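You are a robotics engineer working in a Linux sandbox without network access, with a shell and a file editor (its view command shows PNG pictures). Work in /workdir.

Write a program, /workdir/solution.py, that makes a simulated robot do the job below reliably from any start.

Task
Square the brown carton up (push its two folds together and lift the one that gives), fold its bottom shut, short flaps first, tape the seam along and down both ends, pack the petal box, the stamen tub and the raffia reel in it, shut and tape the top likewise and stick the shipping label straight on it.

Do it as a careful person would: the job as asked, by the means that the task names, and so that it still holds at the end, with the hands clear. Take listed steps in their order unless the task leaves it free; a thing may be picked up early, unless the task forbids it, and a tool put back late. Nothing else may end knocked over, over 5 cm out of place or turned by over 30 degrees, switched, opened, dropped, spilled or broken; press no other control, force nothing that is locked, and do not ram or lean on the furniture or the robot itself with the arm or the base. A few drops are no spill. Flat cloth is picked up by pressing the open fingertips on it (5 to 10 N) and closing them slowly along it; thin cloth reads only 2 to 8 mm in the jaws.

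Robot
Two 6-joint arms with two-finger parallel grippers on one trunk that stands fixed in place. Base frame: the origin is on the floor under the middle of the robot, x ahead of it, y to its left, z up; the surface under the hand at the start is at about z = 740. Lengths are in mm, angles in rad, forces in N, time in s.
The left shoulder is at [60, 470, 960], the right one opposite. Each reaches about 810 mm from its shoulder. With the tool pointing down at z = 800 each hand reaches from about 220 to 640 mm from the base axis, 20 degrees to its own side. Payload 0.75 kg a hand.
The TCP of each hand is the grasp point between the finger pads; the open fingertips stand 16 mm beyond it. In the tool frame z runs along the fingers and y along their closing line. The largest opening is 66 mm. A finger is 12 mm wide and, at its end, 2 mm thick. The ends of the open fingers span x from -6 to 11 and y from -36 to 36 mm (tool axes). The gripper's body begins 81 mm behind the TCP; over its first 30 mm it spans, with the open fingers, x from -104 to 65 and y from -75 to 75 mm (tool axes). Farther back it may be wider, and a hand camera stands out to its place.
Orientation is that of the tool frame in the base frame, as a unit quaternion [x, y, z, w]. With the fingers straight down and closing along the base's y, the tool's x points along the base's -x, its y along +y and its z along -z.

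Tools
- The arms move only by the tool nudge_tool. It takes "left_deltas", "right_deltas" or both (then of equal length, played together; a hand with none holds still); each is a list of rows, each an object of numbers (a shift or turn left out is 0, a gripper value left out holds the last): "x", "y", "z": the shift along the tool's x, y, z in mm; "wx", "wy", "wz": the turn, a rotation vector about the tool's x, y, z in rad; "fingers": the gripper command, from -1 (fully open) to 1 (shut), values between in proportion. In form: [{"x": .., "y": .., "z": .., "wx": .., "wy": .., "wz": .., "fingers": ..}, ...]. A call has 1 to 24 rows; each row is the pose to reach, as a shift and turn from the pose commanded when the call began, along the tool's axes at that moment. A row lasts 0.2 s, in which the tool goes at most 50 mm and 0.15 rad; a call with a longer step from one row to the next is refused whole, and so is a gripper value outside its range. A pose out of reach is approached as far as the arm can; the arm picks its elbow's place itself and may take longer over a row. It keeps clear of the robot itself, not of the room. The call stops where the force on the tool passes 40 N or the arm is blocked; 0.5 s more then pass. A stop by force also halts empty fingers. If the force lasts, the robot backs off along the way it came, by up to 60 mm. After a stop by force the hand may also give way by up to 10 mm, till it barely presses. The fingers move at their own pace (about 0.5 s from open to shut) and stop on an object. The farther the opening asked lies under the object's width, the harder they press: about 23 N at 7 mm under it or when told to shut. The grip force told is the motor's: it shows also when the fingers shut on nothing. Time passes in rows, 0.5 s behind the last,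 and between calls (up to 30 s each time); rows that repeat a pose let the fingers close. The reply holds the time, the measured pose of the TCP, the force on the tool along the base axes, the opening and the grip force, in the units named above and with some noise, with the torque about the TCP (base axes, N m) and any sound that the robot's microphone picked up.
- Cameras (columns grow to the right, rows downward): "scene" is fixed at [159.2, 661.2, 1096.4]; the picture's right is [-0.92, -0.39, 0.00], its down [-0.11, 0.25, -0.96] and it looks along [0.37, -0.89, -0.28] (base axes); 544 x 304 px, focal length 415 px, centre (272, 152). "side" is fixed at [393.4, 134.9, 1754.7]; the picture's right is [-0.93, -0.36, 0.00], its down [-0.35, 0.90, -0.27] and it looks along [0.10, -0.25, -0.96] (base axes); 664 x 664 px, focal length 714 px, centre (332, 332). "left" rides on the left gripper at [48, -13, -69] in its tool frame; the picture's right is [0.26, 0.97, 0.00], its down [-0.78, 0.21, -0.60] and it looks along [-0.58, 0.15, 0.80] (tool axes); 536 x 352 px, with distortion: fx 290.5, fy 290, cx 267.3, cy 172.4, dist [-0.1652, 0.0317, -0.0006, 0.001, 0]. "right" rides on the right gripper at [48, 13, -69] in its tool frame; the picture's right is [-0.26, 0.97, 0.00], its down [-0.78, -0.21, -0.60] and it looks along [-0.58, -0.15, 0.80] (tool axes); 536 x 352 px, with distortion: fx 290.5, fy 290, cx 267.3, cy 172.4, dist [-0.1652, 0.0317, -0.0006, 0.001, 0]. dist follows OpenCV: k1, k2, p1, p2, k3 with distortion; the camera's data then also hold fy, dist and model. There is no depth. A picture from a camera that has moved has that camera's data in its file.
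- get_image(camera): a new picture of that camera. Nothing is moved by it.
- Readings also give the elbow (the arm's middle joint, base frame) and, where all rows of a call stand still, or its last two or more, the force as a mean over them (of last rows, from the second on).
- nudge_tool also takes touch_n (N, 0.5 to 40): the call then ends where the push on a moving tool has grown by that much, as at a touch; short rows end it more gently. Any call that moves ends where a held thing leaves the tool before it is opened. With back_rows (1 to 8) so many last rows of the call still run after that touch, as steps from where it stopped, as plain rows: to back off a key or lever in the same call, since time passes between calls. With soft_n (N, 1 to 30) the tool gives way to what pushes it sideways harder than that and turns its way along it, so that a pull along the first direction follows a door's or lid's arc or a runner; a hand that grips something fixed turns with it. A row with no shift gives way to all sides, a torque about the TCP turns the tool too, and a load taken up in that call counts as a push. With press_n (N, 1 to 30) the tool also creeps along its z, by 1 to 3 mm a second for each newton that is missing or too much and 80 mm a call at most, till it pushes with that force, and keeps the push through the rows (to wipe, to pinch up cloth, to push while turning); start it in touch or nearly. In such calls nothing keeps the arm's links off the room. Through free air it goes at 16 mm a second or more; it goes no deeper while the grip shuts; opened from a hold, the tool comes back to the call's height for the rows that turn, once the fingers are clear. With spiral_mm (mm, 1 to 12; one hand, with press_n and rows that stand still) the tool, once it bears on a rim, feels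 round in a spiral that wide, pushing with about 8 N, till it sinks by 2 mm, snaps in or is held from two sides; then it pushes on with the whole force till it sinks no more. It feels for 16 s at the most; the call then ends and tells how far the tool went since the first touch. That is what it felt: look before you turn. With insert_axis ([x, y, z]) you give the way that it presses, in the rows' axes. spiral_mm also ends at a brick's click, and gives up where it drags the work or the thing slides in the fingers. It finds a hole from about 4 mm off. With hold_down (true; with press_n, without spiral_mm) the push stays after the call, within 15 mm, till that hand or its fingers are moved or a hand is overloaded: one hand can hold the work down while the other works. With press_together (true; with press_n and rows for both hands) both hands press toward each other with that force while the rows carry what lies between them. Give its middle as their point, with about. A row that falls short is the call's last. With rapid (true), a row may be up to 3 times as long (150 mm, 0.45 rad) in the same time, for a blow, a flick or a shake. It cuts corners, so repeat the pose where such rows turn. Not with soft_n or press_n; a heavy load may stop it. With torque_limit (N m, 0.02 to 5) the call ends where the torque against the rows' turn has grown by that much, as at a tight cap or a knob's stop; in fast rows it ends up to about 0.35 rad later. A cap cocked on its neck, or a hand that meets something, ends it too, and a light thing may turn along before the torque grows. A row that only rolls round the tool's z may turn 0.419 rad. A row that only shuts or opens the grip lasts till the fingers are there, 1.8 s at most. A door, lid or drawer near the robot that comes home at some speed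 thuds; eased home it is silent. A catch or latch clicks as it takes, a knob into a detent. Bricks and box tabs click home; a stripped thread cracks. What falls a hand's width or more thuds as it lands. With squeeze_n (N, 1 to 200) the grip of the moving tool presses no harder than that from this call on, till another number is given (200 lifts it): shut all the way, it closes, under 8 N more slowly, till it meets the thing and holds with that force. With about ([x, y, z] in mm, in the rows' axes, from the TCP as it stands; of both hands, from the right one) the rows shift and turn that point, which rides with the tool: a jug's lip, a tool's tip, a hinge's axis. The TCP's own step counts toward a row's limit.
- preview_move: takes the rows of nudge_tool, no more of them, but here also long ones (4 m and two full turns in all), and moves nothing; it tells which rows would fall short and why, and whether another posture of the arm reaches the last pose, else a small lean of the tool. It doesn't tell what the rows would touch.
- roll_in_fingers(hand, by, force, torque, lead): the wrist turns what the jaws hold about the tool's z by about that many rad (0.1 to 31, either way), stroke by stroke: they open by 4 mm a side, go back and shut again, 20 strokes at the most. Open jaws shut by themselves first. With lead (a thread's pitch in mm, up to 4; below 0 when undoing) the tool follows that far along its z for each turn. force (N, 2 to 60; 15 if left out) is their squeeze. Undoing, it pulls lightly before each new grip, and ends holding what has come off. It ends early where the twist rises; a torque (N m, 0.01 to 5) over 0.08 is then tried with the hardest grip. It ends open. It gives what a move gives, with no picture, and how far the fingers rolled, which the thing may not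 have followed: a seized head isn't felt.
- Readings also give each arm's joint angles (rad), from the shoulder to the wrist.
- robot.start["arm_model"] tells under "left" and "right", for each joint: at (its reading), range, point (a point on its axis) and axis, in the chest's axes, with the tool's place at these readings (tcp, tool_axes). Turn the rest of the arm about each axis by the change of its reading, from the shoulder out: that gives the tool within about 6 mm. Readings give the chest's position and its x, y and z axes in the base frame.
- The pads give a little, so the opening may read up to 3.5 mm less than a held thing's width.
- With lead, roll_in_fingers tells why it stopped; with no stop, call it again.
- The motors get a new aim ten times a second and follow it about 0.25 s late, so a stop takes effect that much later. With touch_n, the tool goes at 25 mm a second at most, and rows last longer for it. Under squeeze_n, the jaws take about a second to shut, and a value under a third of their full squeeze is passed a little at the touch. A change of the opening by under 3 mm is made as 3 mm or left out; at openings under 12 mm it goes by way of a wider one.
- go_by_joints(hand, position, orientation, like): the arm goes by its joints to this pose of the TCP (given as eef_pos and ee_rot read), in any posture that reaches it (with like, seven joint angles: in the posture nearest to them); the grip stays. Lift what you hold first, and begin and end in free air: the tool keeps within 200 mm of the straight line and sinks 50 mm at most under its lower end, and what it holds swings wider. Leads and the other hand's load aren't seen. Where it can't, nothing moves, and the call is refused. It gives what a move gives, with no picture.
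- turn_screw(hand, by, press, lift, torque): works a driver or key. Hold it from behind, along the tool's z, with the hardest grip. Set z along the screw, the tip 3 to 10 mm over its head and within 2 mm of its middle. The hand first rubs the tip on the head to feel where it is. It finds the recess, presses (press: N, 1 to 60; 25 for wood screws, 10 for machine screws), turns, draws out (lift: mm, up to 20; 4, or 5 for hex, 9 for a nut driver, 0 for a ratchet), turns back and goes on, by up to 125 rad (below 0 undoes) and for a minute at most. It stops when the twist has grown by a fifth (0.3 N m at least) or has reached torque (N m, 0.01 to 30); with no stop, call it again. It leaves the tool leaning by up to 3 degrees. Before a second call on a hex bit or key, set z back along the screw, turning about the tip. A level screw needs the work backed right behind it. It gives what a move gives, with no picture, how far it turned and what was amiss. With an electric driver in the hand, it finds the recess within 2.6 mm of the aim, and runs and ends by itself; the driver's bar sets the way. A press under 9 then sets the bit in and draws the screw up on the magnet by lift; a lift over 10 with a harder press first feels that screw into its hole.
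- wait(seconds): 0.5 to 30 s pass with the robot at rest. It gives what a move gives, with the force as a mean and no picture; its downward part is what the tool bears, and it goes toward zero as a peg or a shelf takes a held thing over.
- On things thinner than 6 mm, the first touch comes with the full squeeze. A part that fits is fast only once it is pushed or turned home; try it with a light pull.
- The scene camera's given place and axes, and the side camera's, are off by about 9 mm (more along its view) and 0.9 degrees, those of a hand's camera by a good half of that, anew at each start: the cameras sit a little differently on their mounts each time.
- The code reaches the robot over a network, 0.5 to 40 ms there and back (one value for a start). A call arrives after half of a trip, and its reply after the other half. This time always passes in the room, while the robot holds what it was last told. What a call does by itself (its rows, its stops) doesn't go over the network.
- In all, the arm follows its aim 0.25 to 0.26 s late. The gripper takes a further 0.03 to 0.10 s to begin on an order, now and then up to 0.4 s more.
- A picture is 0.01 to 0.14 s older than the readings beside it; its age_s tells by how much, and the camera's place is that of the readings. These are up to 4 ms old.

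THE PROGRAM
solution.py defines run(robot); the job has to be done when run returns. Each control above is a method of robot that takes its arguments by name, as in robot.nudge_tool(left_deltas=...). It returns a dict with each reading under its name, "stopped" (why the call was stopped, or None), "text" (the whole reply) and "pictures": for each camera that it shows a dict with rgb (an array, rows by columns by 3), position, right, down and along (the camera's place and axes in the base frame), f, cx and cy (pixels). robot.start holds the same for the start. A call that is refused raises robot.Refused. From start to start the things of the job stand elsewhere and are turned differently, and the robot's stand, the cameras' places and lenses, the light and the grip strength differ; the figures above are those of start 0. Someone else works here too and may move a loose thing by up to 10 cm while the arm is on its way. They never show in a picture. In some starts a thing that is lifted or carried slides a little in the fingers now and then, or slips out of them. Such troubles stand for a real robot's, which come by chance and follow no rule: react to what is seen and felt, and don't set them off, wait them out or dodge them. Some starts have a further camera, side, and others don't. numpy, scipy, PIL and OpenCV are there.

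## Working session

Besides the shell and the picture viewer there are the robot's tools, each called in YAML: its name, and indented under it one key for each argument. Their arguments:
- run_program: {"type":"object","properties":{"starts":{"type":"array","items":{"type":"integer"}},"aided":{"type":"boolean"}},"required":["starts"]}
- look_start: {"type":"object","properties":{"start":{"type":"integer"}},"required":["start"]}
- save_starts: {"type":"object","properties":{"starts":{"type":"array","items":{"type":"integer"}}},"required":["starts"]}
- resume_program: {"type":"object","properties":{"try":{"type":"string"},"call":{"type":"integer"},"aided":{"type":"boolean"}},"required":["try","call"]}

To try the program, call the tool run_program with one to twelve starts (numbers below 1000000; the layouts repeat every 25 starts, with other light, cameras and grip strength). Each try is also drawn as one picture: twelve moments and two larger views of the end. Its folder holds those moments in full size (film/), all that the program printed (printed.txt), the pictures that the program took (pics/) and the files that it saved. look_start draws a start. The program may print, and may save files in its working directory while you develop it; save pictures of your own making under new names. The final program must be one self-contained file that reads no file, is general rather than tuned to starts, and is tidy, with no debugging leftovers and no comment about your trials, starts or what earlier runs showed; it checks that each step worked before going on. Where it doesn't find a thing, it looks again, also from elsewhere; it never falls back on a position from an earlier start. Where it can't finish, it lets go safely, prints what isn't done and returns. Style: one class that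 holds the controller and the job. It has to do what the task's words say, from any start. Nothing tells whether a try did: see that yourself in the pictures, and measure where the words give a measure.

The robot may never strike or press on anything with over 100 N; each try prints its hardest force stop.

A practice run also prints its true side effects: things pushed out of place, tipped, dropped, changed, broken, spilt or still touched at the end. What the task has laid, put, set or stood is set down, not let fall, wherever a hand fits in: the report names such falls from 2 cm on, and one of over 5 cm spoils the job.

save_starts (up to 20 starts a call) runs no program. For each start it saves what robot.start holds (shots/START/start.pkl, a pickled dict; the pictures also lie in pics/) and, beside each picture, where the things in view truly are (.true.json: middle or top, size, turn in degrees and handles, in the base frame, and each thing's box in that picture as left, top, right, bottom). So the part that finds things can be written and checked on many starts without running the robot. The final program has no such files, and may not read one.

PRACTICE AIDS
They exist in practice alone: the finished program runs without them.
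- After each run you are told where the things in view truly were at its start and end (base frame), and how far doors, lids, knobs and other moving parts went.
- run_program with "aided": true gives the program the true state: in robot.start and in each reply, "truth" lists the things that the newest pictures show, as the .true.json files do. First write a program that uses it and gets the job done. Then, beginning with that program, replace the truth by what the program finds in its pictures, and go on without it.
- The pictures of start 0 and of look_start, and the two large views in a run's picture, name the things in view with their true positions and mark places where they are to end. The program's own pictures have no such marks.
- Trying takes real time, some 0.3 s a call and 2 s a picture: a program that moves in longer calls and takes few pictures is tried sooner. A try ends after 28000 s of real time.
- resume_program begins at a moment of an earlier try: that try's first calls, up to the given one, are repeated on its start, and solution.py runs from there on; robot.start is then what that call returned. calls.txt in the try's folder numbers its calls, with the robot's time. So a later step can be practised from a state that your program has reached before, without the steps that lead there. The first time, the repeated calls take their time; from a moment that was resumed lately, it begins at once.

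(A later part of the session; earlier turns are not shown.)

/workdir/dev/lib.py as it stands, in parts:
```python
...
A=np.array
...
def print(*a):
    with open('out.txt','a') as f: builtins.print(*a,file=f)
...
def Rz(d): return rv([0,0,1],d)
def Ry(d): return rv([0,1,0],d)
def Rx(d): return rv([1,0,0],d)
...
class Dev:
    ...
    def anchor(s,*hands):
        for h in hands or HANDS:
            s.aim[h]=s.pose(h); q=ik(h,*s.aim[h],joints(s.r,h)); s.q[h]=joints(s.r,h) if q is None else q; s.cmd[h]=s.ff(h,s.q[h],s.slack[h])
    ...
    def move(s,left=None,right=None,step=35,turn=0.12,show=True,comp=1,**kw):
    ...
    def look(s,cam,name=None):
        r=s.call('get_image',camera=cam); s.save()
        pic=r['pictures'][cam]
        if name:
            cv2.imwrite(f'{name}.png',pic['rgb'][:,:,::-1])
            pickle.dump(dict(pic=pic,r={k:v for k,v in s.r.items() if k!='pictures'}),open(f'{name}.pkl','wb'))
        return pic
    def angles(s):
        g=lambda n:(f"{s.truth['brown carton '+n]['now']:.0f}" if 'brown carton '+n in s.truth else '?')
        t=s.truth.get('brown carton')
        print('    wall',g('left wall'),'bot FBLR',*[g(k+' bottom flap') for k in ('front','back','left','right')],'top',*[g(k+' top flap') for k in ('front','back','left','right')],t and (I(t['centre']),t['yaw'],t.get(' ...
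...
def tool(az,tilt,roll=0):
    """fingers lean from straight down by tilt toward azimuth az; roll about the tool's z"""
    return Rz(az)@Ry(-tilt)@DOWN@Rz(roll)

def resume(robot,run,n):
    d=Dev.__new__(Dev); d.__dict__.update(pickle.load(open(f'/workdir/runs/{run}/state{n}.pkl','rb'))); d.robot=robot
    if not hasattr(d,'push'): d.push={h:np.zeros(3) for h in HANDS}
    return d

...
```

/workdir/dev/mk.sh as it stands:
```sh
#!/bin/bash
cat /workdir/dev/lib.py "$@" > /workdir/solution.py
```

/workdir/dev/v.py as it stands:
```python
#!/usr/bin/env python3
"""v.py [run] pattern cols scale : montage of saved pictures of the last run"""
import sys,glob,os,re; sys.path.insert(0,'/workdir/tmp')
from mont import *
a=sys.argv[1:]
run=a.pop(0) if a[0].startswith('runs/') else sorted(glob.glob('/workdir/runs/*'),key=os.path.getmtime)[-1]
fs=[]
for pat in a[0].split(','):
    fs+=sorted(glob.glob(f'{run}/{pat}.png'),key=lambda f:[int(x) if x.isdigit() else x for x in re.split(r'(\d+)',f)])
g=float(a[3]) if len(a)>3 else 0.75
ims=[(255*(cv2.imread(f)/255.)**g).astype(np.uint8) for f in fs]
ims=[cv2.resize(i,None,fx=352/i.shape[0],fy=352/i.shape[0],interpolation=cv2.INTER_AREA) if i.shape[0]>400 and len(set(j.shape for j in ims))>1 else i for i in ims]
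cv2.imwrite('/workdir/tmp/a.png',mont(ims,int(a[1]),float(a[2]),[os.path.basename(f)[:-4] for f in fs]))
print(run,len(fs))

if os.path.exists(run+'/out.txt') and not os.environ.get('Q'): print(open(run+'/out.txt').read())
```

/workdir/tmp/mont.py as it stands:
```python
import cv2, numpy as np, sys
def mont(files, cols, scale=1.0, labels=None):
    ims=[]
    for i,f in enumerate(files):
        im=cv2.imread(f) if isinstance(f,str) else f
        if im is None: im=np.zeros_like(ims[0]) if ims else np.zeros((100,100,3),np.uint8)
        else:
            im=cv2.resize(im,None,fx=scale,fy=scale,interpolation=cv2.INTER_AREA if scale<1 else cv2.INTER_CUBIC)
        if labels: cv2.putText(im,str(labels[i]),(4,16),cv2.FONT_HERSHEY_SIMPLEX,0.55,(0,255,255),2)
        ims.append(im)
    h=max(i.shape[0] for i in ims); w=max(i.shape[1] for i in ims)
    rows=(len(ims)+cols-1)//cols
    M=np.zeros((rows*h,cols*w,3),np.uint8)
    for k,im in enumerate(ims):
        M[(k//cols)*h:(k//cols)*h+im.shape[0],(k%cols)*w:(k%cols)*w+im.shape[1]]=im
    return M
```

View /workdir/tmp/a.png

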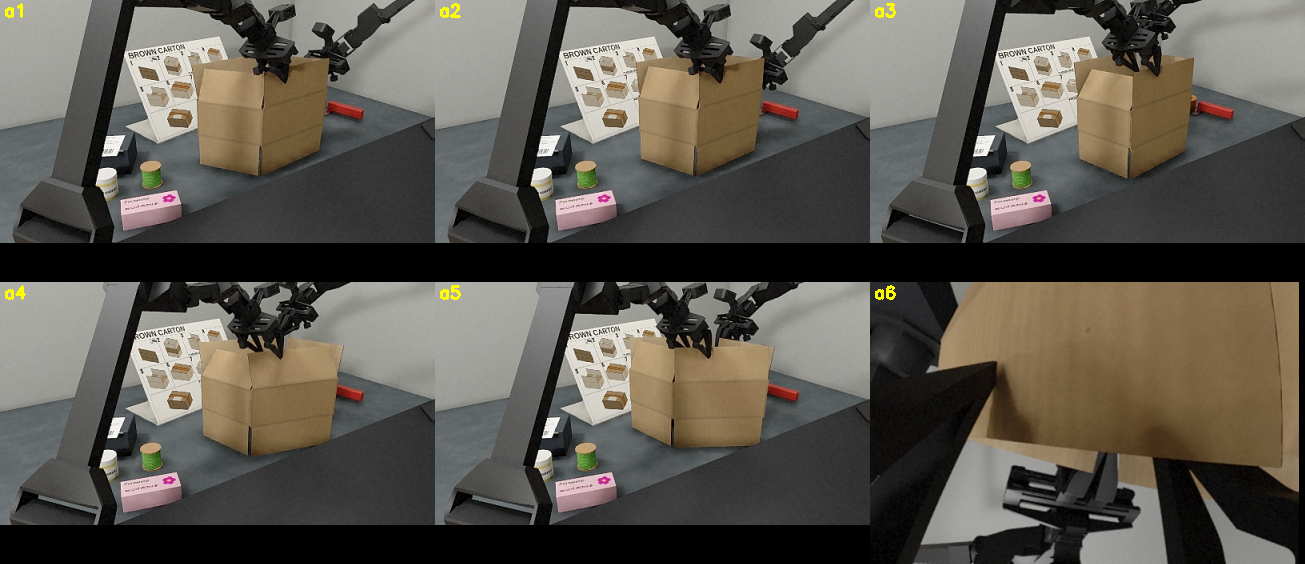

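```bash
cd /workdir
cat > dev/e19.py <<'EOF'
def run(robot):
    d=resume(robot,'035_start9',121)
    tip=A([0,0,16.]); S=lambda a:np.sin(np.radians(a)); K=lambda a:np.cos(np.radians(a))
    (pl,Rl),(pr,Rr_)=d.aim['left'],d.aim['right']
    def apart(a,name=None):
        d.push['left']=0.45*np.radians(a)/66*1e3*A([-K(a),0,-S(a)]); d.push['right']=d.push['left']*[-1,1,1]
        d.move(left=(pl+66*A([-S(a),0,K(a)-1]),Ry(-a*.6)@Rl),right=(pr+66*A([S(a),0,K(a)-1]),Ry(a*.6)@Rr_),step=6); d.look('scene',name); d.angles()
    apart(20); apart(45,'a1'); apart(25)
    d.push['left']*=0; d.push['right']*=0; apart(18); d.push['left']*=0; d.push['right']*=0
    p,R=d.aim['right']; d.move(right=[(None,None,-0.3)]*3+[(p-R[:,2]*60,None)],step=20); d.look('scene','a2'); d.angles()
    t=d.truth['brown carton left wall']['centre']; print(t)
    RR=tool(90,25)
    def P(u,v): return (A([t[0],t[1]-u,923+v])-RR@tip,RR,1)
    d.move(right=[(d.aim['right'][0]+[-30,0,30],None),P(80,120),P(50,70)],step=20); d.anchor('right')
    def go(*As,name=None):
        a,r=As[-1]; f=0.3*np.radians(a)/r*1e3; d.push['right']=f*A([0,-K(a),-S(a)])
        d.move(right=[P(r*S(a),r*K(a)) for a,r in As],step=8); d.look('scene',name); d.angles()
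    go((60,60),(90,60),name='a3'); go((110,60)); go((130,60),name='a4'); go((145,60)); go((160,60),name='a5'); go((130,60),(90,60),(40,70),name='a6')
EOF
dev/mk.sh dev/e19.py; python3 dev/mock.py 035 121
```

```text
    apart(20); apart(45,'a1'); apart(25)
    ~~~~~^^^^
  File "/workdir/solution.py", line 205, in apart
    d.move(left=(pl+66*A([-S(a),0,K(a)-1]),Ry(-a*.6)@Rl),right=(pr+66*A([S(a),0,K(a)-1]),Ry(a*.6)@Rr_),step=6); d.look('scene',name); d.angles()
    ~~~~~~^^^^^^^^^^^^^^^^^^^^^^^^^^^^^^^^^^^^^^^^^^^^^^^^^^^^^^^^^^^^^^^^^^^^^^^^^^^^^^^^^^^^^^^^^^^^^^^^^^^^
  File "/workdir/solution.py", line 88, in move
    assert q is not None and (q>LO).all() and (q<HI).all(),('reach',h,aim[0],q)
           ^^^^^^^^^^^^^^^^^^^^^^^^^^^^^^^^^^^^^^^^^^^^^^^
AssertionError: ('reach', 'right', array([ 517.9, -125. ,  990. ]), None)
```

```bash
cd /workdir && python3 - <<'EOF'
s=open('dev/e19.py').read()
s=s.replace("d.move(left=(pl+66*A([-S(a),0,K(a)-1]),Ry(-a*.6)@Rl),right=(pr+66*A([S(a),0,K(a)-1]),Ry(a*.6)@Rr_),step=6)","d.move(left=(pl+66*A([-1.6*S(a),0,K(a)-1]),Ry(-a*.6)@Rl),right=(pr+66*A([0.4*S(a),0,K(a)-1]),Rx(a*.4)@Ry(a*.3)@Rr_),step=6)")
open('dev/e19.py','w').write(s)
EOF
dev/mk.sh dev/e19.py; python3 dev/mock.py 035 121
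```

```text
mock ok
```

resume_program:
  try: "035_start9"
  call: 121
  aided: true

```text
start 9: the program ran to its end; ended at 203 s after 23 calls; force stops 0; side effects: carton front bottom is still touched; picture: runs/036_start9/film.png
truly, at the start (base frame, mm): brown carton middle [433.0, -36.0, 742.0], turned -104.0 degrees; petal box middle [319.0, 286.0, 760.0], turned -106.0 degrees; brown carton inside top [390.0, -25.0, 828.0], turned -104.0 degrees; stamen tub middle [453.0, 343.0, 769.0], turned -90.0 degrees; raffia reel middle [442.0, 235.0, 765.0], turned -84.0 degrees; shipping label middle [560.0, 308.0, 815.0], turned -118.0 degrees; brown carton left bottom flap middle [354.0, 19.0, 749.0], turned to 0.0 degrees (shut 90.0, open 0.0); brown carton front bottom flap middle [342.0, -14.0, 742.0], turned to 0.0 degrees (shut 90.0, open 0.0); brown carton left wall middle [441.0, -2.0, 749.0], turned to 2.0 degrees (shut 90.0, open 0.0); brown carton back bottom flap middle [302.0, -179.0, 752.0], turned to 0.0 degrees (shut 90.0, open 0.0); brown carton back wall middle [393.0, -201.0, 752.0], turned to 178.0 degrees (shut 90.0, open 0.0); brown carton left top flap middle [529.0, -23.0, 749.0], turned to 0.0 degrees (shut 90.0, open 0.0); brown carton front top flap middle [524.0, -58.0, 742.0], turned to 0.0 degrees (shut 90.0, open 0.0); brown carton back top flap middle [484.0, -223.0, 752.0], turned to 0.0 degrees (shut 90.0, open 0.0); label feeder middle [583.0, 296.0, 777.0], turned -118.0 degrees; carton leaflet middle [776.0, -47.0, 873.0], turned -77.0 degrees
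truly, at the end (base frame, mm): brown carton middle [311.0, -124.0, 876.0], turned -82.0 degrees; petal box middle [319.0, 286.0, 760.0], turned -106.0 degrees; brown carton inside top [397.0, -113.0, 921.0], turned -82.0 degrees; stamen tub middle [453.0, 343.0, 769.0], turned -90.0 degrees; raffia reel middle [440.0, 237.0, 765.0], turned -85.0 degrees; shipping label middle [560.0, 308.0, 815.0], turned -118.0 degrees; brown carton front bottom flap middle [305.0, -125.0, 970.0], turned to -8.4 degrees (shut 90.0, open 0.0); brown carton left bottom flap middle [385.0, -39.0, 931.0], turned to 79.4 degrees (shut 90.0, open 0.0); brown carton back bottom flap middle [492.0, -110.0, 970.0], turned to -9.5 degrees (shut 90.0, open 0.0); brown carton left wall middle [382.0, 3.0, 877.0], turned to 86.7 degrees (shut 90.0, open 0.0); brown carton back wall middle [485.0, -111.0, 877.0], turned to 93.3 degrees (shut 90.0, open 0.0); brown carton right bottom flap middle [414.0, -238.0, 966.0], turned to -0.0 degrees (shut 90.0, open 0.0); brown carton left top flap middle [382.0, 3.0, 787.0], turned to 0.0 degrees (shut 90.0, open 0.0); brown carton front top flap middle [313.0, -124.0, 783.0], turned to 2.3 degrees (shut 90.0, open 0.0); brown carton right wall middle [414.0, -238.0, 876.0], turned to 86.7 degrees (shut 90.0, open 0.0); brown carton back top flap middle [484.0, -111.0, 783.0], turned to 0.8 degrees (shut 90.0, open 0.0)
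truly, parts that move: brown carton left bottom flap turns from 90 (shut) to 0 (open) degrees: 0 at the start, 0 to 146.5 on the way, 79.4 at the end; brown carton front bottom flap turns from 90 (shut) to 0 (open) degrees: 0 at the start, -29.8 to 2.7 on the way, -8.4 at the end; brown carton left wall turns from 90 (shut) to 0 (open) degrees: 2 at the start, 2 to 93.9 on the way, 86.7 at the end; brown carton back bottom flap turns from 90 (shut) to 0 (open) degrees: 0 at the start, -26.6 to 0 on the way, -9.5 at the end; brown carton back wall turns from 90 (shut) to 0 (open) degrees: 178 at the start, 86.1 to 178 on the way, 93.3 at the end; brown carton left top flap turns from 90 (shut) to 0 (open) degrees: 0 at the start, 0 to 0 on the way, 0 at the end; brown carton front top flap turns from 90 (shut) to 0 (open) degrees: 0 at the start, 0 to 8.3 on the way, 2.3 at the end; brown carton back top flap turns from 90 (shut) to 0 (open) degrees: 0 at the start, -4.5 to 0.8 on the way, 0.8 at the end
```

```bash
cd /workdir && python3 dev/v.py 'a[1-6]' 3 0.8 | cut -c1-250 
```

```text
/workdir/runs/036_start9 6
[122] l p=297,-73,994 e=11,2,6 F=12,-9,5 w=2.6 g=24
[122] r p=507,-121,992 e=-3,4,3 F=-16,-5,0 w=2.9 g=24
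    wall 89 bot FBLR -10 -15 55 -0 top 4 -1 0 1 ('316,-121,876', -86.0, 90)
[124] l p=264,-73,989 e=17,2,16 F=15,-10,8 w=3.2 g=24
[124] r p=513,-118,983 e=-7,7,9 F=-23,-6,4 w=4.3 g=24
    wall 86 bot FBLR -30 -27 55 -0 top 8 -4 0 1 ('309,-117,876', -85.0, 90)
[126] l p=283,-74,994 e=6,1,8 F=0,9,3 w=3.2 g=24
[126] r p=508,-118,989 e=-4,7,3 F=6,7,6 w=3.5 g=24
    wall 84 bot FBLR -16 -18 55 -0 top 3 -1 0 1 ('313,-120,876', -82.0, 90)
[128] l p=291,-75,994 e=2,0,6 F=-3,8,1 w=3.2 g=24
[128] r p=506,-119,992 e=-3,6,2 F=-3,0,0 w=3.5 g=24
    wall 85 bot FBLR -11 -15 55 -0 top 2 -0 0 1 ('315,-122,876', -82.0, 90)
[130] r p=521,-151,1043 e=1,1,1 F=-13,-6,-4
    wall 85 bot FBLR -10 -10 55 -0 top 2 -0 0 1 ('313,-123,876', -82.0, 90)
[384.0, 2.0, 877.0]
[132] r p=384,-52,1007 e=0,2,0 F=3,1,3 w=0.0 g=18
[133] r p=383,-65,936 e=-1,0,-1 F=3,4,6 w=0.0 g=19
    wall 88 bot FBLR -8 -10 88 -0 top 3 1 0 1 ('300,-127,876', -89.0, 90)
[135] r p=382,-63,912 e=-2,-1,-5 F=2,2,6 w=0.0 g=19
    wall 88 bot FBLR -8 -10 112 -0 top 3 1 0 1 ('300,-127,876', -89.0, 90)
[137] r p=381,-51,894 e=-3,0,-5 F=-3,-8,3 w=0.0 g=19
    wall 88 bot FBLR -8 -10 134 -0 top 2 1 0 1 ('300,-127,876', -89.0, 90)
[139] r p=380,-36,887 e=-4,3,-1 F=-3,-9,3 w=0.0 g=19
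    wall 91 bot FBLR -7 -10 146 -0 top 4 1 0 1 ('302,-127,876', -87.0, 90)
[141] r p=381,-21,887 e=-3,4,5 F=-6,-16,7 w=0.0 g=19
    wall 94 bot FBLR -8 -10 146 -0 top 2 1 0 1 ('311,-124,876', -82.0, 90)
[143] r p=386,-52,980 e=2,-3,-11 F=0,-1,-4 w=0.0 g=20
    wall 87 bot FBLR -8 -10 79 -0 top 2 1 0 1 ('311,-124,876', -82.0, 90)
```

View /workdir/tmp/a.png

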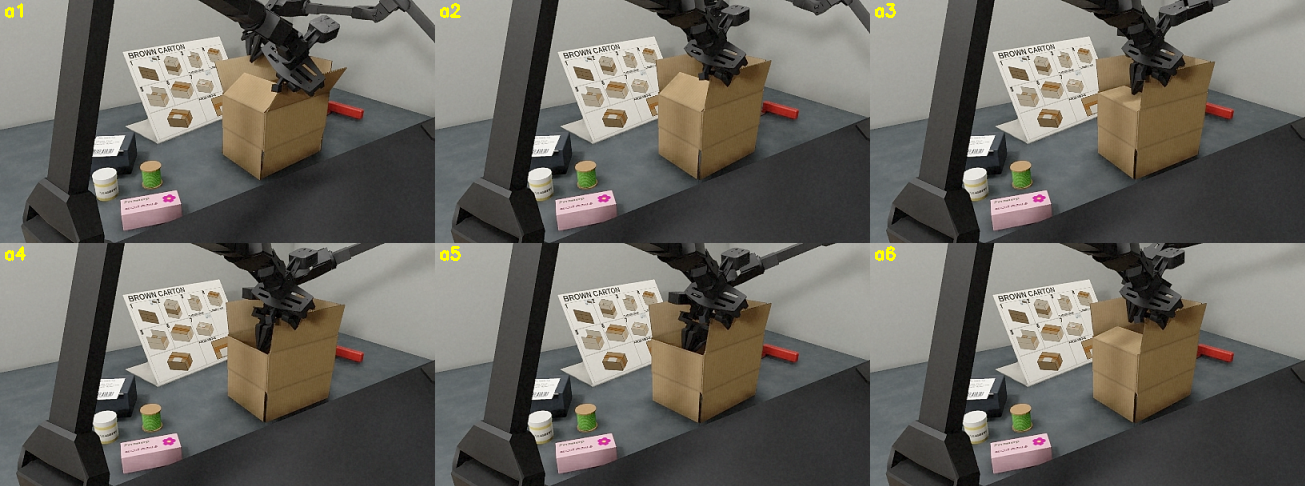

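```bash
cd /workdir
cat > dev/e20.py <<'EOF'
S=lambda a:np.sin(np.radians(a)); K=lambda a:np.cos(np.radians(a)); tip=A([0,0,16.])
def boxframe(d):
    d.look('scene'); t=d.truth['brown carton']; C=Rz(t['yaw']+90); w=d.truth['brown carton left wall']['now']
    return A([*t['centre'][:2],927.])+C@A([83.5*S(w),-83.5*K(w),0]),C,t['yaw']+90
def run(robot):
    d=resume(robot,'036_start9',144); d.push['right']*=0
    c,C,th=boxframe(d)
    RR=tool(th+115,55)
    def Rr(u,v): return (c+C@A([-48,-122+u,v-4])-RR@tip,RR,1)
    d.move(right=[(d.aim['right'][0]+[0,-40,90],None),Rr(-50,150)]); d.move(right=Rr(-25,68),step=20); d.anchor('right')
    def go(*As,name=None):
        a,r=As[-1]; f=0.3*np.radians(a)/r*1e3; d.push['right']=f*C@A([0,K(a),-S(a)])
        d.move(right=[Rr(r*S(a),r*K(a)) for a,r in As],step=8); d.look('scene',name); d.angles()
    go((0,68),(30,65)); go((60,58)); go((90,50),name='a1'); go((112,45)); go((90,45),(60,50),(30,60),(0,68))
    d.move(left=[(None,None,-0.5)]*3+[(d.aim['left'][0]+[0,40,60],None)]); c,C,th=boxframe(d); d.angles()
    RR=tool(th+90,45); RL=tool(th-90,45)
    def F(u,v): return (c+C@A([87-u,0,v])-RR@tip,RR,1)
    def N(u,v): return (c+C@A([-87+u,0,v])-RL@tip,RL,1)
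    d.move(right=[(d.aim['right'][0]+[0,-20,70],None),F(-40,130),F(-35,68)],left=[N(-40,140),N(-40,130),N(-35,68)]); d.anchor(); d.look('scene','a2')
    def go(a,b,r=66,name=None):
        d.push['left']=0.45*np.radians(max(a,0))/r*1e3*C@A([K(a),0,-S(a)]); d.push['right']=0.45*np.radians(max(b,0))/r*1e3*C@A([-K(b),0,-S(b)])
        d.move(left=N(r*S(a),r*K(a)),right=F(r*S(b),r*K(b)),step=6); d.look('scene',name); d.angles()
    go(-10,-10); go(0,0); go(10,10); go(20,20,name='a3'); go(35,35,name='a4'); go(50,50); go(70,70,name='a5'); go(90,90,name='a6')
EOF
dev/mk.sh dev/e20.py; python3 dev/mock.py 036 144
```

```text
mock ok
```

resume_program:
  try: "036_start9"
  call: 144
  aided: true

```text
start 9: the program ran to its end; ended at 235 s after 33 calls; force stops 4, the hardest at 40 N; side effects: carton back bottom is still touched; carton front bottom is still touched; picture: runs/037_start9/film.png
truly, at the start (base frame, mm): brown carton middle [433.0, -36.0, 742.0], turned -104.0 degrees; petal box middle [319.0, 286.0, 760.0], turned -106.0 degrees; brown carton inside top [390.0, -25.0, 828.0], turned -104.0 degrees; stamen tub middle [453.0, 343.0, 769.0], turned -90.0 degrees; raffia reel middle [442.0, 235.0, 765.0], turned -84.0 degrees; shipping label middle [560.0, 308.0, 815.0], turned -118.0 degrees; brown carton left bottom flap middle [354.0, 19.0, 749.0], turned to 0.0 degrees (shut 90.0, open 0.0); brown carton front bottom flap middle [342.0, -14.0, 742.0], turned to 0.0 degrees (shut 90.0, open 0.0); brown carton left wall middle [441.0, -2.0, 749.0], turned to 2.0 degrees (shut 90.0, open 0.0); brown carton back bottom flap middle [302.0, -179.0, 752.0], turned to 0.0 degrees (shut 90.0, open 0.0); brown carton back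 wall middle [393.0, -201.0, 752.0], turned to 178.0 degrees (shut 90.0, open 0.0); brown carton left top flap middle [529.0, -23.0, 749.0], turned to 0.0 degrees (shut 90.0, open 0.0); brown carton front top flap middle [524.0, -58.0, 742.0], turned to 0.0 degrees (shut 90.0, open 0.0); brown carton back top flap middle [484.0, -223.0, 752.0], turned to 0.0 degrees (shut 90.0, open 0.0); label feeder middle [583.0, 296.0, 777.0], turned -118.0 degrees; carton leaflet middle [776.0, -47.0, 873.0], turned -77.0 degrees
truly, at the end (base frame, mm): brown carton middle [309.0, -139.0, 876.0], turned -94.0 degrees; petal box middle [319.0, 286.0, 760.0], turned -106.0 degrees; brown carton inside top [396.0, -145.0, 921.0], turned -94.0 degrees; stamen tub middle [453.0, 343.0, 769.0], turned -90.0 degrees; raffia reel middle [440.0, 237.0, 765.0], turned -85.0 degrees; shipping label middle [560.0, 308.0, 815.0], turned -118.0 degrees; brown carton front bottom flap middle [311.0, -139.0, 970.0], turned to 2.3 degrees (shut 90.0, open 0.0); brown carton back bottom flap middle [478.0, -148.0, 970.0], turned to 6.1 degrees (shut 90.0, open 0.0); brown carton right bottom flap middle [389.0, -229.0, 947.0], turned to 57.1 degrees (shut 90.0, open 0.0); brown carton back wall middle [483.0, -148.0, 876.0], turned to 88.9 degrees (shut 90.0, open 0.0); brown carton left bottom flap middle [403.0, -64.0, 931.0], turned to 79.2 degrees (shut 90.0, open 0.0); brown carton left wall middle [405.0, -22.0, 876.0], turned to 91.1 degrees (shut 90.0, open 0.0); brown carton right wall middle [387.0, -265.0, 876.0], turned to 91.1 degrees (shut 90.0, open 0.0); brown carton front top flap middle [313.0, -139.0, 783.0], turned to 5.0 degrees (shut 90.0, open 0.0); brown carton back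 top flap middle [483.0, -148.0, 783.0], turned to -0.0 degrees (shut 90.0, open 0.0); brown carton left top flap middle [405.0, -22.0, 786.0], turned to 0.0 degrees (shut 90.0, open 0.0)
truly, parts that move: brown carton left bottom flap turns from 90 (shut) to 0 (open) degrees: 0 at the start, 0 to 146.5 on the way, 79.2 at the end; brown carton front bottom flap turns from 90 (shut) to 0 (open) degrees: 0 at the start, -29.8 to 4.8 on the way, 2.3 at the end; brown carton left wall turns from 90 (shut) to 0 (open) degrees: 2 at the start, 2 to 93.9 on the way, 91.1 at the end; brown carton back bottom flap turns from 90 (shut) to 0 (open) degrees: 0 at the start, -26.6 to 6.3 on the way, 6.1 at the end; brown carton back wall turns from 90 (shut) to 0 (open) degrees: 178 at the start, 86.1 to 178 on the way, 88.9 at the end; brown carton left top flap turns from 90 (shut) to 0 (open) degrees: 0 at the start, 0 to 0 on the way, 0 at the end; brown carton front top flap turns from 90 (shut) to 0 (open) degrees: 0 at the start, 0 to 8.3 on the way, 5 at the end; brown carton back top flap turns from 90 (shut) to 0 (open) degrees: 0 at the start, -4.5 to 1.6 on the way, -0 at the end
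```

```bash
cd /workdir && python3 dev/v.py 'a[1-6]' 3 0.8 | cut -c1-250 
```

```text
/workdir/runs/037_start9 6
[146] r p=380,-305,1081 e=2,1,-1 F=-9,0,-3 w=0.0 g=19
[147] r p=374,-280,1000 e=-1,0,0 F=2,0,2 w=0.0 g=19
[148] r p=368,-227,987 e=2,-4,-1 F=2,-5,3 w=0.0 g=19
    wall 93 bot FBLR -8 -10 79 18 top 2 1 0 1 ('311,-124,876', -83.0, 90)
[150] r p=363,-204,963 e=-1,1,2 F=2,-1,9 w=0.0 g=19
    wall 93 bot FBLR -8 -10 79 48 top 2 1 0 1 ('311,-124,876', -83.0, 90)
[152] r p=363,-206,932 e=-1,0,0 F=2,0,11 w=0.0 g=19
    wall 92 bot FBLR -8 -10 79 85 top 2 1 0 1 ('311,-124,876', -83.0, 90)
[154] r p=365,-214,919 e=0,0,4 F=-1,4,19 w=0.0 g=18
    wall 92 bot FBLR -9 -10 79 109 top 2 1 0 1 ('311,-124,876', -83.0, 90)
[156] r p=372,-256,998 e=1,0,-3 F=0,0,-5 w=0.0 g=19
    wall 87 bot FBLR -9 -10 79 57 top 2 1 0 1 ('311,-125,876', -83.0, 90)
[158] l p=291,-35,1044 e=2,0,-4 F=3,-7,2
    wall 87 bot FBLR -9 -10 79 57 top 2 1 0 1 ('311,-125,876', -83.0, 90)
[160] l p=272,-122,1009 e=1,1,2 F=0,-1,4 w=0.0 g=15
[160] r p=516,-118,1012 e=-1,-2,6 F=7,2,2 w=0.0 g=18
[162] l p=290,-123,1010 e=-5,-3,6 F=-7,9,2 w=0.0 g=15
[162] r p=498,-119,1000 e=5,0,-3 F=13,4,4 w=0.0 g=19
    wall 88 bot FBLR 1 -1 79 57 top 0 2 0 1 ('315,-127,876', -83.0, 90)
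[164] l p=296,-124,1009 e=-11,-5,5 F=-10,9,1 w=0.0 g=15
[164] r p=489,-121,1001 e=7,-1,-4 F=16,6,3 w=0.0 g=19
    wall 90 bot FBLR 5 4 79 57 top 1 0 0 1 ('314,-128,876', -85.0, 90)
[166] l p=294,-126,1009 e=-24,-8,6 F=-18,12,3 w=0.0 g=14
[166] r p=484,-127,1001 e=14,-6,-2 F=25,2,5 w=0.0 g=19
    wall 91 bot FBLR 2 6 79 57 top 2 -0 0 1 ('314,-130,876', -88.0, 90)
[168] l p=293,-129,1009 e=-36,-12,9 F=-25,16,4 w=0.0 g=15
[168] r p=481,-134,1002 e=21,-11,2 F=32,1,7 w=0.0 g=19
    wall 91 bot FBLR 2 6 79 57 top 3 -1 0 1 ('312,-132,876', -89.0, 90)
  TEXT 170 ['stopped in row 3 (left hand): the force on the tool passed its limit at 40 N (the readings are from after the stop); the commanded pose is now the measured one']
[170] l p=289,-134,1010 e=0,0,0 F=3,-8,4
[170] r p=478,-144,1004 e=0,0,0 F=-4,-2,-1 w=0.0 g=19
    wall 91 bot FBLR 1 6 79 57 top 4 -2 0 1 ('311,-136,876', -92.0, 90)
  TEXT 172 ['stopped in row 11 (right hand): the force on the tool passed its limit at 40 N (the readings are from after the stop); the commanded pose is now the measured one']
[172] l p=288,-136,1009 e=0,0,0 F=2,-5,2
[172] r p=475,-150,1005 e=0,0,0 F=-3,-2,-2
    wall 91 bot FBLR 2 6 79 57 top 5 -1 0 1 ('309,-138,876', -93.0, 90)
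  TEXT 174 ['stopped in row 12 (right hand): the force on the tool passed its limit at 40 N (the readings are from after the stop); the commanded pose is now the measured one']
[174] l p=285,-137,1006 e=0,0,0 F=2,-5,4
[174] r p=472,-153,1006 e=0,0,0 F=-1,-1,-1
    wall 91 bot FBLR 2 6 79 57 top 7 -2 0 1 ('307,-139,876', -94.0, 90)
  TEXT 176 ['stopped in row 11 (right hand): the force on the tool passed its limit at 40 N (the readings are from after the stop); the commanded pose is now the measured one']
[176] l p=284,-139,991 e=0,0,0 F=-1,-1,1
[176] r p=474,-153,1006 e=0,0,0 F=-3,-2,0
    wall 91 bot FBLR 2 6 79 57 top 5 -0 0 1 ('309,-139,876', -94.0, 90)
```

View /workdir/tmp/a.png

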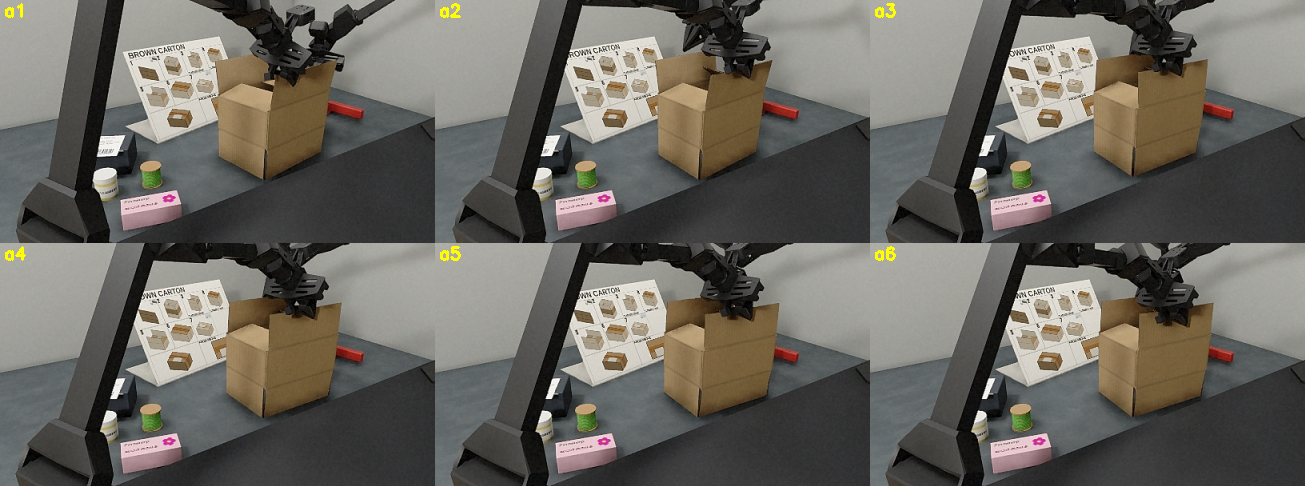

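```bash
cd /workdir
cat > dev/h.py <<'EOF'
S=lambda a:np.sin(np.radians(a)); K=lambda a:np.cos(np.radians(a)); tip=A([0,0,16.])
def boxframe(d):
    d.look('scene'); t=d.truth['brown carton']; C=Rz(t['yaw']+90); w=d.truth['brown carton left wall']['now']
    return A([*t['centre'][:2],927.])+C@A([83.5*S(w),-83.5*K(w),0]),C,t['yaw']+90
EOF
cat > dev/e21.py <<'EOF'
def run(robot):
    d=resume(robot,'037_start9',152)
    c,C,th=boxframe(d)
    RR=tool(th+90,50); d.push['right']=A([0,0,-9.])
    d.move(right=(c+C@A([35,-122+52,-9])-RR@tip,RR,1),step=10); d.look('scene','a1'); d.angles()
    p,R=d.aim['left']; H=c+C@A([-85,0,0]); p=C.T@(p-H); print(p); R=C.T@R; r=np.hypot(p[0],p[2])
    for a in (0,10,20,30,40):
        d.push['left']=0.45*np.radians(a)/r*1e3*C@A([K(a),0,-S(a)])
        d.move(left=(H+C@A([r*S(a),p[1],r*K(a)]),C@Ry(a)@R),step=6); d.look('scene',f'a{2+a//10}'); d.angles()
EOF
dev/mk.sh dev/h.py dev/e21.py; python3 dev/mock.py 037 152
```

```text
mock ok
```

resume_program:
  try: "037_start9"
  call: 152
  aided: true

```text
start 9: the program ran to its end; ended at 219 s after 13 calls; force stops 0; side effects: carton right bottom is still touched; carton front bottom is still touched; picture: runs/038_start9/film.png
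truly, at the start (base frame, mm): brown carton middle [433.0, -36.0, 742.0], turned -104.0 degrees; petal box middle [319.0, 286.0, 760.0], turned -106.0 degrees; brown carton inside top [390.0, -25.0, 828.0], turned -104.0 degrees; stamen tub middle [453.0, 343.0, 769.0], turned -90.0 degrees; raffia reel middle [442.0, 235.0, 765.0], turned -84.0 degrees; shipping label middle [560.0, 308.0, 815.0], turned -118.0 degrees; brown carton left bottom flap middle [354.0, 19.0, 749.0], turned to 0.0 degrees (shut 90.0, open 0.0); brown carton front bottom flap middle [342.0, -14.0, 742.0], turned to 0.0 degrees (shut 90.0, open 0.0); brown carton left wall middle [441.0, -2.0, 749.0], turned to 2.0 degrees (shut 90.0, open 0.0); brown carton back bottom flap middle [302.0, -179.0, 752.0], turned to 0.0 degrees (shut 90.0, open 0.0); brown carton back wall middle [393.0, -201.0, 752.0], turned to 178.0 degrees (shut 90.0, open 0.0); brown carton left top flap middle [529.0, -23.0, 749.0], turned to 0.0 degrees (shut 90.0, open 0.0); brown carton front top flap middle [524.0, -58.0, 742.0], turned to 0.0 degrees (shut 90.0, open 0.0); brown carton back top flap middle [484.0, -223.0, 752.0], turned to 0.0 degrees (shut 90.0, open 0.0); label feeder middle [583.0, 296.0, 777.0], turned -118.0 degrees; carton leaflet middle [776.0, -47.0, 873.0], turned -77.0 degrees
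truly, at the end (base frame, mm): brown carton middle [326.0, -120.0, 877.0], turned -86.0 degrees; petal box middle [319.0, 286.0, 760.0], turned -106.0 degrees; brown carton inside top [413.0, -114.0, 921.0], turned -86.0 degrees; stamen tub middle [453.0, 343.0, 769.0], turned -90.0 degrees; raffia reel middle [440.0, 237.0, 765.0], turned -85.0 degrees; shipping label middle [560.0, 308.0, 815.0], turned -118.0 degrees; brown carton right bottom flap middle [417.0, -190.0, 920.0], turned to 94.8 degrees (shut 90.0, open 0.0); brown carton front bottom flap middle [345.0, -119.0, 966.0], turned to 25.3 degrees (shut 90.0, open 0.0); brown carton right wall middle [421.0, -232.0, 876.0], turned to 92.2 degrees (shut 90.0, open 0.0); brown carton left bottom flap middle [409.0, -31.0, 931.0], turned to 79.3 degrees (shut 90.0, open 0.0); brown carton back bottom flap middle [507.0, -101.0, 969.0], turned to -9.5 degrees (shut 90.0, open 0.0); brown carton back wall middle [499.0, -102.0, 876.0], turned to 87.8 degrees (shut 90.0, open 0.0); brown carton left wall middle [405.0, 11.0, 876.0], turned to 92.2 degrees (shut 90.0, open 0.0); brown carton right top flap middle [421.0, -232.0, 786.0], turned to 0.6 degrees (shut 90.0, open 0.0); brown carton back top flap middle [494.0, -102.0, 783.0], turned to 6.3 degrees (shut 90.0, open 0.0); brown carton front top flap middle [326.0, -120.0, 783.0], turned to -0.2 degrees (shut 90.0, open 0.0)
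truly, parts that move: brown carton left bottom flap turns from 90 (shut) to 0 (open) degrees: 0 at the start, 0 to 79.4 on the way, 79.3 at the end; brown carton front bottom flap turns from 90 (shut) to 0 (open) degrees: 0 at the start, -8.5 to 25.3 on the way, 25.3 at the end; brown carton left wall turns from 90 (shut) to 0 (open) degrees: 2 at the start, 2 to 93.4 on the way, 92.2 at the end; brown carton back bottom flap turns from 90 (shut) to 0 (open) degrees: 0 at the start, -9.5 to 0 on the way, -9.5 at the end; brown carton back wall turns from 90 (shut) to 0 (open) degrees: 178 at the start, 86.6 to 178 on the way, 87.8 at the end; brown carton left top flap turns from 90 (shut) to 0 (open) degrees: 0 at the start, 0 to 0 on the way, 0 at the end; brown carton front top flap turns from 90 (shut) to 0 (open) degrees: 0 at the start, -0.2 to 2.5 on the way, -0.2 at the end; brown carton back top flap turns from 90 (shut) to 0 (open) degrees: 0 at the start, 0 to 6.3 on the way, 6.3 at the end
```

```bash
cd /workdir && python3 dev/v.py 'a[146]' 3 0.8 | cut -c1-250 
```

```text
/workdir/runs/038_start9 3
[154] r p=436,-188,925 e=-2,0,-4 F=-4,0,2 w=0.0 g=19
    wall 92 bot FBLR -8 -10 79 96 top 2 1 0 1 ('311,-124,876', -83.0, 90)
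[-13.9  47.9  61.8]
[156] l p=302,-75,994 e=-1,-1,4 F=-5,7,1 w=2.6 g=24
    wall 92 bot FBLR -7 -10 79 96 top 0 2 0 1 ('319,-123,876', -85.0, 90)
[158] l p=315,-72,993 e=1,0,4 F=-7,6,0 w=2.6 g=24
    wall 92 bot FBLR 1 -10 79 95 top -0 3 0 1 ('321,-122,876', -85.0, 90)
[160] l p=327,-70,990 e=2,1,3 F=-8,7,0 w=2.6 g=24
    wall 92 bot FBLR 11 -10 79 95 top -0 3 0 1 ('322,-122,876', -85.0, 90)
[162] l p=339,-68,985 e=5,1,4 F=-9,8,2 w=2.9 g=24
    wall 92 bot FBLR 20 -10 79 95 top -0 5 0 1 ('325,-121,876', -86.0, 90)
[164] l p=347,-66,981 e=4,2,6 F=-8,4,5 w=3.5 g=24
    wall 92 bot FBLR 25 -10 79 95 top -0 6 0 1 ('326,-120,877', -86.0, 90)
```

View /workdir/tmp/a.png

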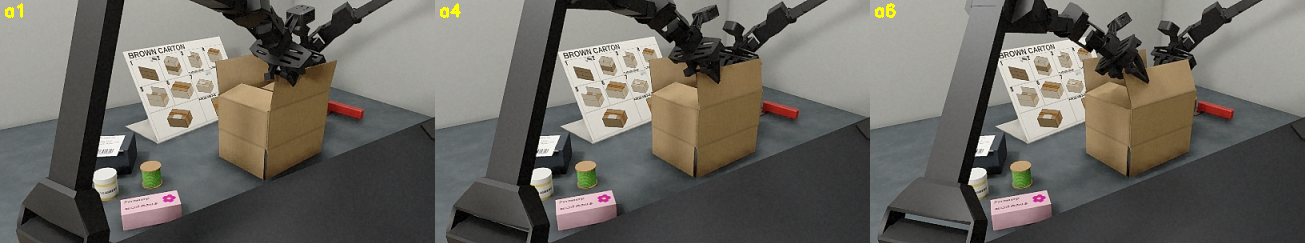

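```bash
cd /workdir && cat > dev/e22.py <<'EOF'
def run(robot):
    d=resume(robot,'038_start9',162)
    c,C,th=boxframe(d)
    R0=d.aim['left'][1]; sg=-np.sign((C.T@R0)[0,1])
    RL=tool(th-90,50)
    def N(a,r=68,roll=0,y=40,w=33):
        R=C@Ry(roll)@C.T@RL; return (c+C@A([-86+r*S(a),y,r*K(a)+2])-R@A([0,sg*w,16]),R,1-w/16.5)
    def fo(a,r=68,extra=0): return (0.45*np.radians(a)/r*1e3+extra)*C@A([K(a+15*(a<75)),0,-S(a+15*(a<75))])
    d.push['left']=fo(25); d.move(left=[N(22,60,25,w=10),N(25,64,15)],step=5); d.look('scene','a1'); d.angles()
    for a in (35,50,65,78):
        d.push['left']=fo(a); d.move(left=N(a),step=6); d.look('scene',f'a{a}'); d.angles()
    d.push['left']=fo(40); d.move(left=[N(60),N(42)],step=10); d.look('scene'); d.angles()
    d.push['right']*=0; p=d.aim['right'][0]; d.move(right=(p+C@A([0,-40,50]),None)); c,C,th=boxframe(d); d.angles()
    RR=tool(th+90,45)
    def F(u,v): return (c+C@A([87-u,-10,v])-RR@tip,RR,1)
    d.move(right=[(p+C@A([0,-60,130]),None),F(-45,130),F(-40,68)]); d.anchor('right')
    for b in (-5,15,35,55,75,90):
        d.push['right']=0.45*np.radians(max(b,0))/60*1e3*C@A([-K(b),0,-S(b)]); r=66-b/9
        d.move(right=F(r*S(b),r*K(b)),step=8); d.look('scene',f'a{100+b}'); d.angles()
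    for a,r in ((55,64),(70,60),(82,56),(90,52)):
        d.push['left']=fo(a,r); d.move(left=N(a,r,y=55),step=6); d.look('scene',f'a{200+a}'); d.angles()
EOF
dev/mk.sh dev/h.py dev/e22.py; python3 dev/mock.py 038 162
```

```text
mock ok
```

resume_program:
  try: "038_start9"
  call: 162
  aided: true

```text
start 9: the program ran to its end; ended at 248 s after 36 calls; force stops 3, the hardest at 45 N; side effects: carton front bottom is still touched; carton back bottom is still touched; picture: runs/039_start9/film.png
truly, at the start (base frame, mm): brown carton middle [433.0, -36.0, 742.0], turned -104.0 degrees; petal box middle [319.0, 286.0, 760.0], turned -106.0 degrees; brown carton inside top [390.0, -25.0, 828.0], turned -104.0 degrees; stamen tub middle [453.0, 343.0, 769.0], turned -90.0 degrees; raffia reel middle [442.0, 235.0, 765.0], turned -84.0 degrees; shipping label middle [560.0, 308.0, 815.0], turned -118.0 degrees; brown carton left bottom flap middle [354.0, 19.0, 749.0], turned to 0.0 degrees (shut 90.0, open 0.0); brown carton front bottom flap middle [342.0, -14.0, 742.0], turned to 0.0 degrees (shut 90.0, open 0.0); brown carton left wall middle [441.0, -2.0, 749.0], turned to 2.0 degrees (shut 90.0, open 0.0); brown carton back bottom flap middle [302.0, -179.0, 752.0], turned to 0.0 degrees (shut 90.0, open 0.0); brown carton back wall middle [393.0, -201.0, 752.0], turned to 178.0 degrees (shut 90.0, open 0.0); brown carton left top flap middle [529.0, -23.0, 749.0], turned to 0.0 degrees (shut 90.0, open 0.0); brown carton front top flap middle [524.0, -58.0, 742.0], turned to 0.0 degrees (shut 90.0, open 0.0); brown carton back top flap middle [484.0, -223.0, 752.0], turned to 0.0 degrees (shut 90.0, open 0.0); label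 feeder middle [583.0, 296.0, 777.0], turned -118.0 degrees; carton leaflet middle [776.0, -47.0, 873.0], turned -77.0 degrees
truly, at the end (base frame, mm): brown carton middle [382.0, -95.0, 874.0], turned -108.0 degrees; petal box middle [319.0, 286.0, 760.0], turned -106.0 degrees; brown carton inside top [464.0, -121.0, 921.0], turned -108.0 degrees; stamen tub middle [453.0, 343.0, 769.0], turned -90.0 degrees; raffia reel middle [440.0, 237.0, 765.0], turned -85.0 degrees; shipping label middle [560.0, 308.0, 815.0], turned -118.0 degrees; brown carton front bottom flap middle [383.0, -94.0, 968.0], turned to 3.2 degrees (shut 90.0, open 0.0); brown carton back bottom flap middle [543.0, -149.0, 972.0], turned to 2.1 degrees (shut 90.0, open 0.0); brown carton left bottom flap middle [487.0, -46.0, 930.0], turned to 78.9 degrees (shut 90.0, open 0.0); brown carton right bottom flap middle [438.0, -205.0, 949.0], turned to 54.8 degrees (shut 90.0, open 0.0); brown carton left wall middle [502.0, -7.0, 874.0], turned to 88.6 degrees (shut 90.0, open 0.0); brown carton back wall middle [547.0, -152.0, 878.0], turned to 91.4 degrees (shut 90.0, open 0.0); brown carton right wall middle [428.0, -240.0, 878.0], turned to 88.6 degrees (shut 90.0, open 0.0); brown carton front top flap middle [370.0, -93.0, 782.0], turned to -19.8 degrees (shut 90.0, open 0.0); brown carton left top flap middle [503.0, -9.0, 784.0], turned to 0.2 degrees (shut 90.0, open 0.0); brown carton back top flap middle [547.0, -153.0, 784.0], turned to 1.8 degrees (shut 90.0, open 0.0)
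truly, parts that move: brown carton left bottom flap turns from 90 (shut) to 0 (open) degrees: 0 at the start, 0 to 79 on the way, 78.9 at the end; brown carton front bottom flap turns from 90 (shut) to 0 (open) degrees: 0 at the start, -8.5 to 19.8 on the way, 3.2 at the end; brown carton left wall turns from 90 (shut) to 0 (open) degrees: 2 at the start, 2 to 92.3 on the way, 88.6 at the end; brown carton back bottom flap turns from 90 (shut) to 0 (open) degrees: 0 at the start, -9.5 to 5.9 on the way, 2.1 at the end; brown carton back wall turns from 90 (shut) to 0 (open) degrees: 178 at the start, 87.7 to 178 on the way, 91.4 at the end; brown carton left top flap turns from 90 (shut) to 0 (open) degrees: 0 at the start, 0 to 0.2 on the way, 0.2 at the end; brown carton front top flap turns from 90 (shut) to 0 (open) degrees: 0 at the start, -19.8 to 8.5 on the way, -19.8 at the end; brown carton back top flap turns from 90 (shut) to 0 (open) degrees: 0 at the start, -5 to 12.9 on the way, 1.8 at the end
```

```bash
cd /workdir && python3 dev/v.py 'a50,a78,a135,a190,a270,a290' 3 0.8 | cut -c1-250 
```

```text
/workdir/runs/039_start9 6
[164] l p=383,-59,983 e=3,3,-6 F=-3,2,-1
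    wall 92 bot FBLR 5 -10 79 94 top 0 4 0 1 ('349,-101,877', -95.0, 90)
[166] l p=393,-60,988 e=2,1,-7 F=7,-8,2
    wall 92 bot FBLR 5 -10 79 94 top 0 4 0 1 ('359,-97,876', -98.0, 90)
[168] l p=406,-58,978 e=3,3,-5 F=-9,8,1
    wall 92 bot FBLR 4 -10 79 94 top -1 5 0 1 ('372,-94,876', -101.0, 90)
[170] l p=412,-59,976 e=-2,0,8 F=-8,7,12
    wall 92 bot FBLR 6 -10 79 94 top -2 6 0 1 ('377,-95,876', -101.0, 90)
[172] l p=418,-60,978 e=0,-1,24 F=0,-2,21
    wall 89 bot FBLR 9 -10 79 93 top -3 7 0 1 ('382,-95,876', -98.0, 90)
[174] l p=402,-57,977 e=5,4,-13 F=6,-6,0
    wall 89 bot FBLR 2 -10 79 93 top 0 4 0 1 ('377,-95,876', -98.0, 90)
[176] r p=441,-228,974 e=0,0,-5 F=-1,0,-4 w=0.0 g=19
    wall 89 bot FBLR 2 -10 79 55 top 0 2 0 1 ('377,-95,876', -98.0, 90)
[178] r p=584,-147,1004 e=1,0,-2 F=11,3,2 w=0.0 g=19
[179] r p=550,-144,1002 e=1,-1,-2 F=13,4,1 w=0.0 g=19
    wall 88 bot FBLR 2 -6 79 55 top 1 1 0 1 ('369,-92,876', -99.0, 90)
[181] r p=528,-142,1003 e=2,-2,3 F=13,3,4 w=0.0 g=18
    wall 90 bot FBLR 4 4 79 55 top 2 -0 0 1 ('364,-92,876', -101.0, 90)
[183] r p=517,-146,1004 e=10,-9,15 F=19,0,10 w=0.0 g=18
    wall 91 bot FBLR 2 6 79 55 top 5 -2 0 1 ('358,-94,876', -103.0, 90)
[185] r p=510,-148,1005 e=16,-13,32 F=24,-1,20 w=0.0 g=18
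    wall 91 bot FBLR 2 6 79 55 top 8 -5 0 1 ('353,-94,876', -104.0, 90)
  TEXT 187 ['stopped in row 3 (right hand): the force on the tool passed its limit at 43 N (the readings are from after the stop); the commanded pose is now the measured one']
[187] r p=512,-148,1005 e=0,0,0 F=0,-2,1
    wall 91 bot FBLR 2 5 79 55 top 2 -4 0 1 ('352,-95,876', -103.0, 90)
  TEXT 189 ['stopped in row 10 (right hand): the force on the tool passed its limit at 42 N (the readings are from after the stop); the commanded pose is now the measured one']
[189] r p=512,-146,1004 e=0,0,0 F=-2,0,1
    wall 91 bot FBLR 2 6 79 55 top 3 -4 0 1 ('350,-95,876', -103.0, 90)
[191] l p=412,-66,971 e=-54,-31,-5 F=-26,9,12
    wall 91 bot FBLR 2 6 79 55 top -16 13 0 1 ('375,-94,875', -109.0, 90)
[193] l p=414,-66,970 e=-56,-31,10 F=-21,5,28
    wall 91 bot FBLR 2 6 79 55 top -19 12 0 1 ('378,-94,874', -110.0, 89)
  TEXT 195 ['stopped in row 3 (left hand): the force on the tool passed its limit at 45 N (the readings are from after the stop); the commanded pose is now the measured one']
[195] l p=412,-68,973 e=0,0,0 F=-5,4,4
    wall 89 bot FBLR 5 3 79 55 top -14 7 -0 1 ('374,-94,875', -108.0, 90)
[197] l p=418,-67,974 e=-48,-32,35 F=-11,-4,36
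    wall 89 bot FBLR 3 2 79 55 top -20 2 0 1 ('382,-95,874', -108.0, 89)
```

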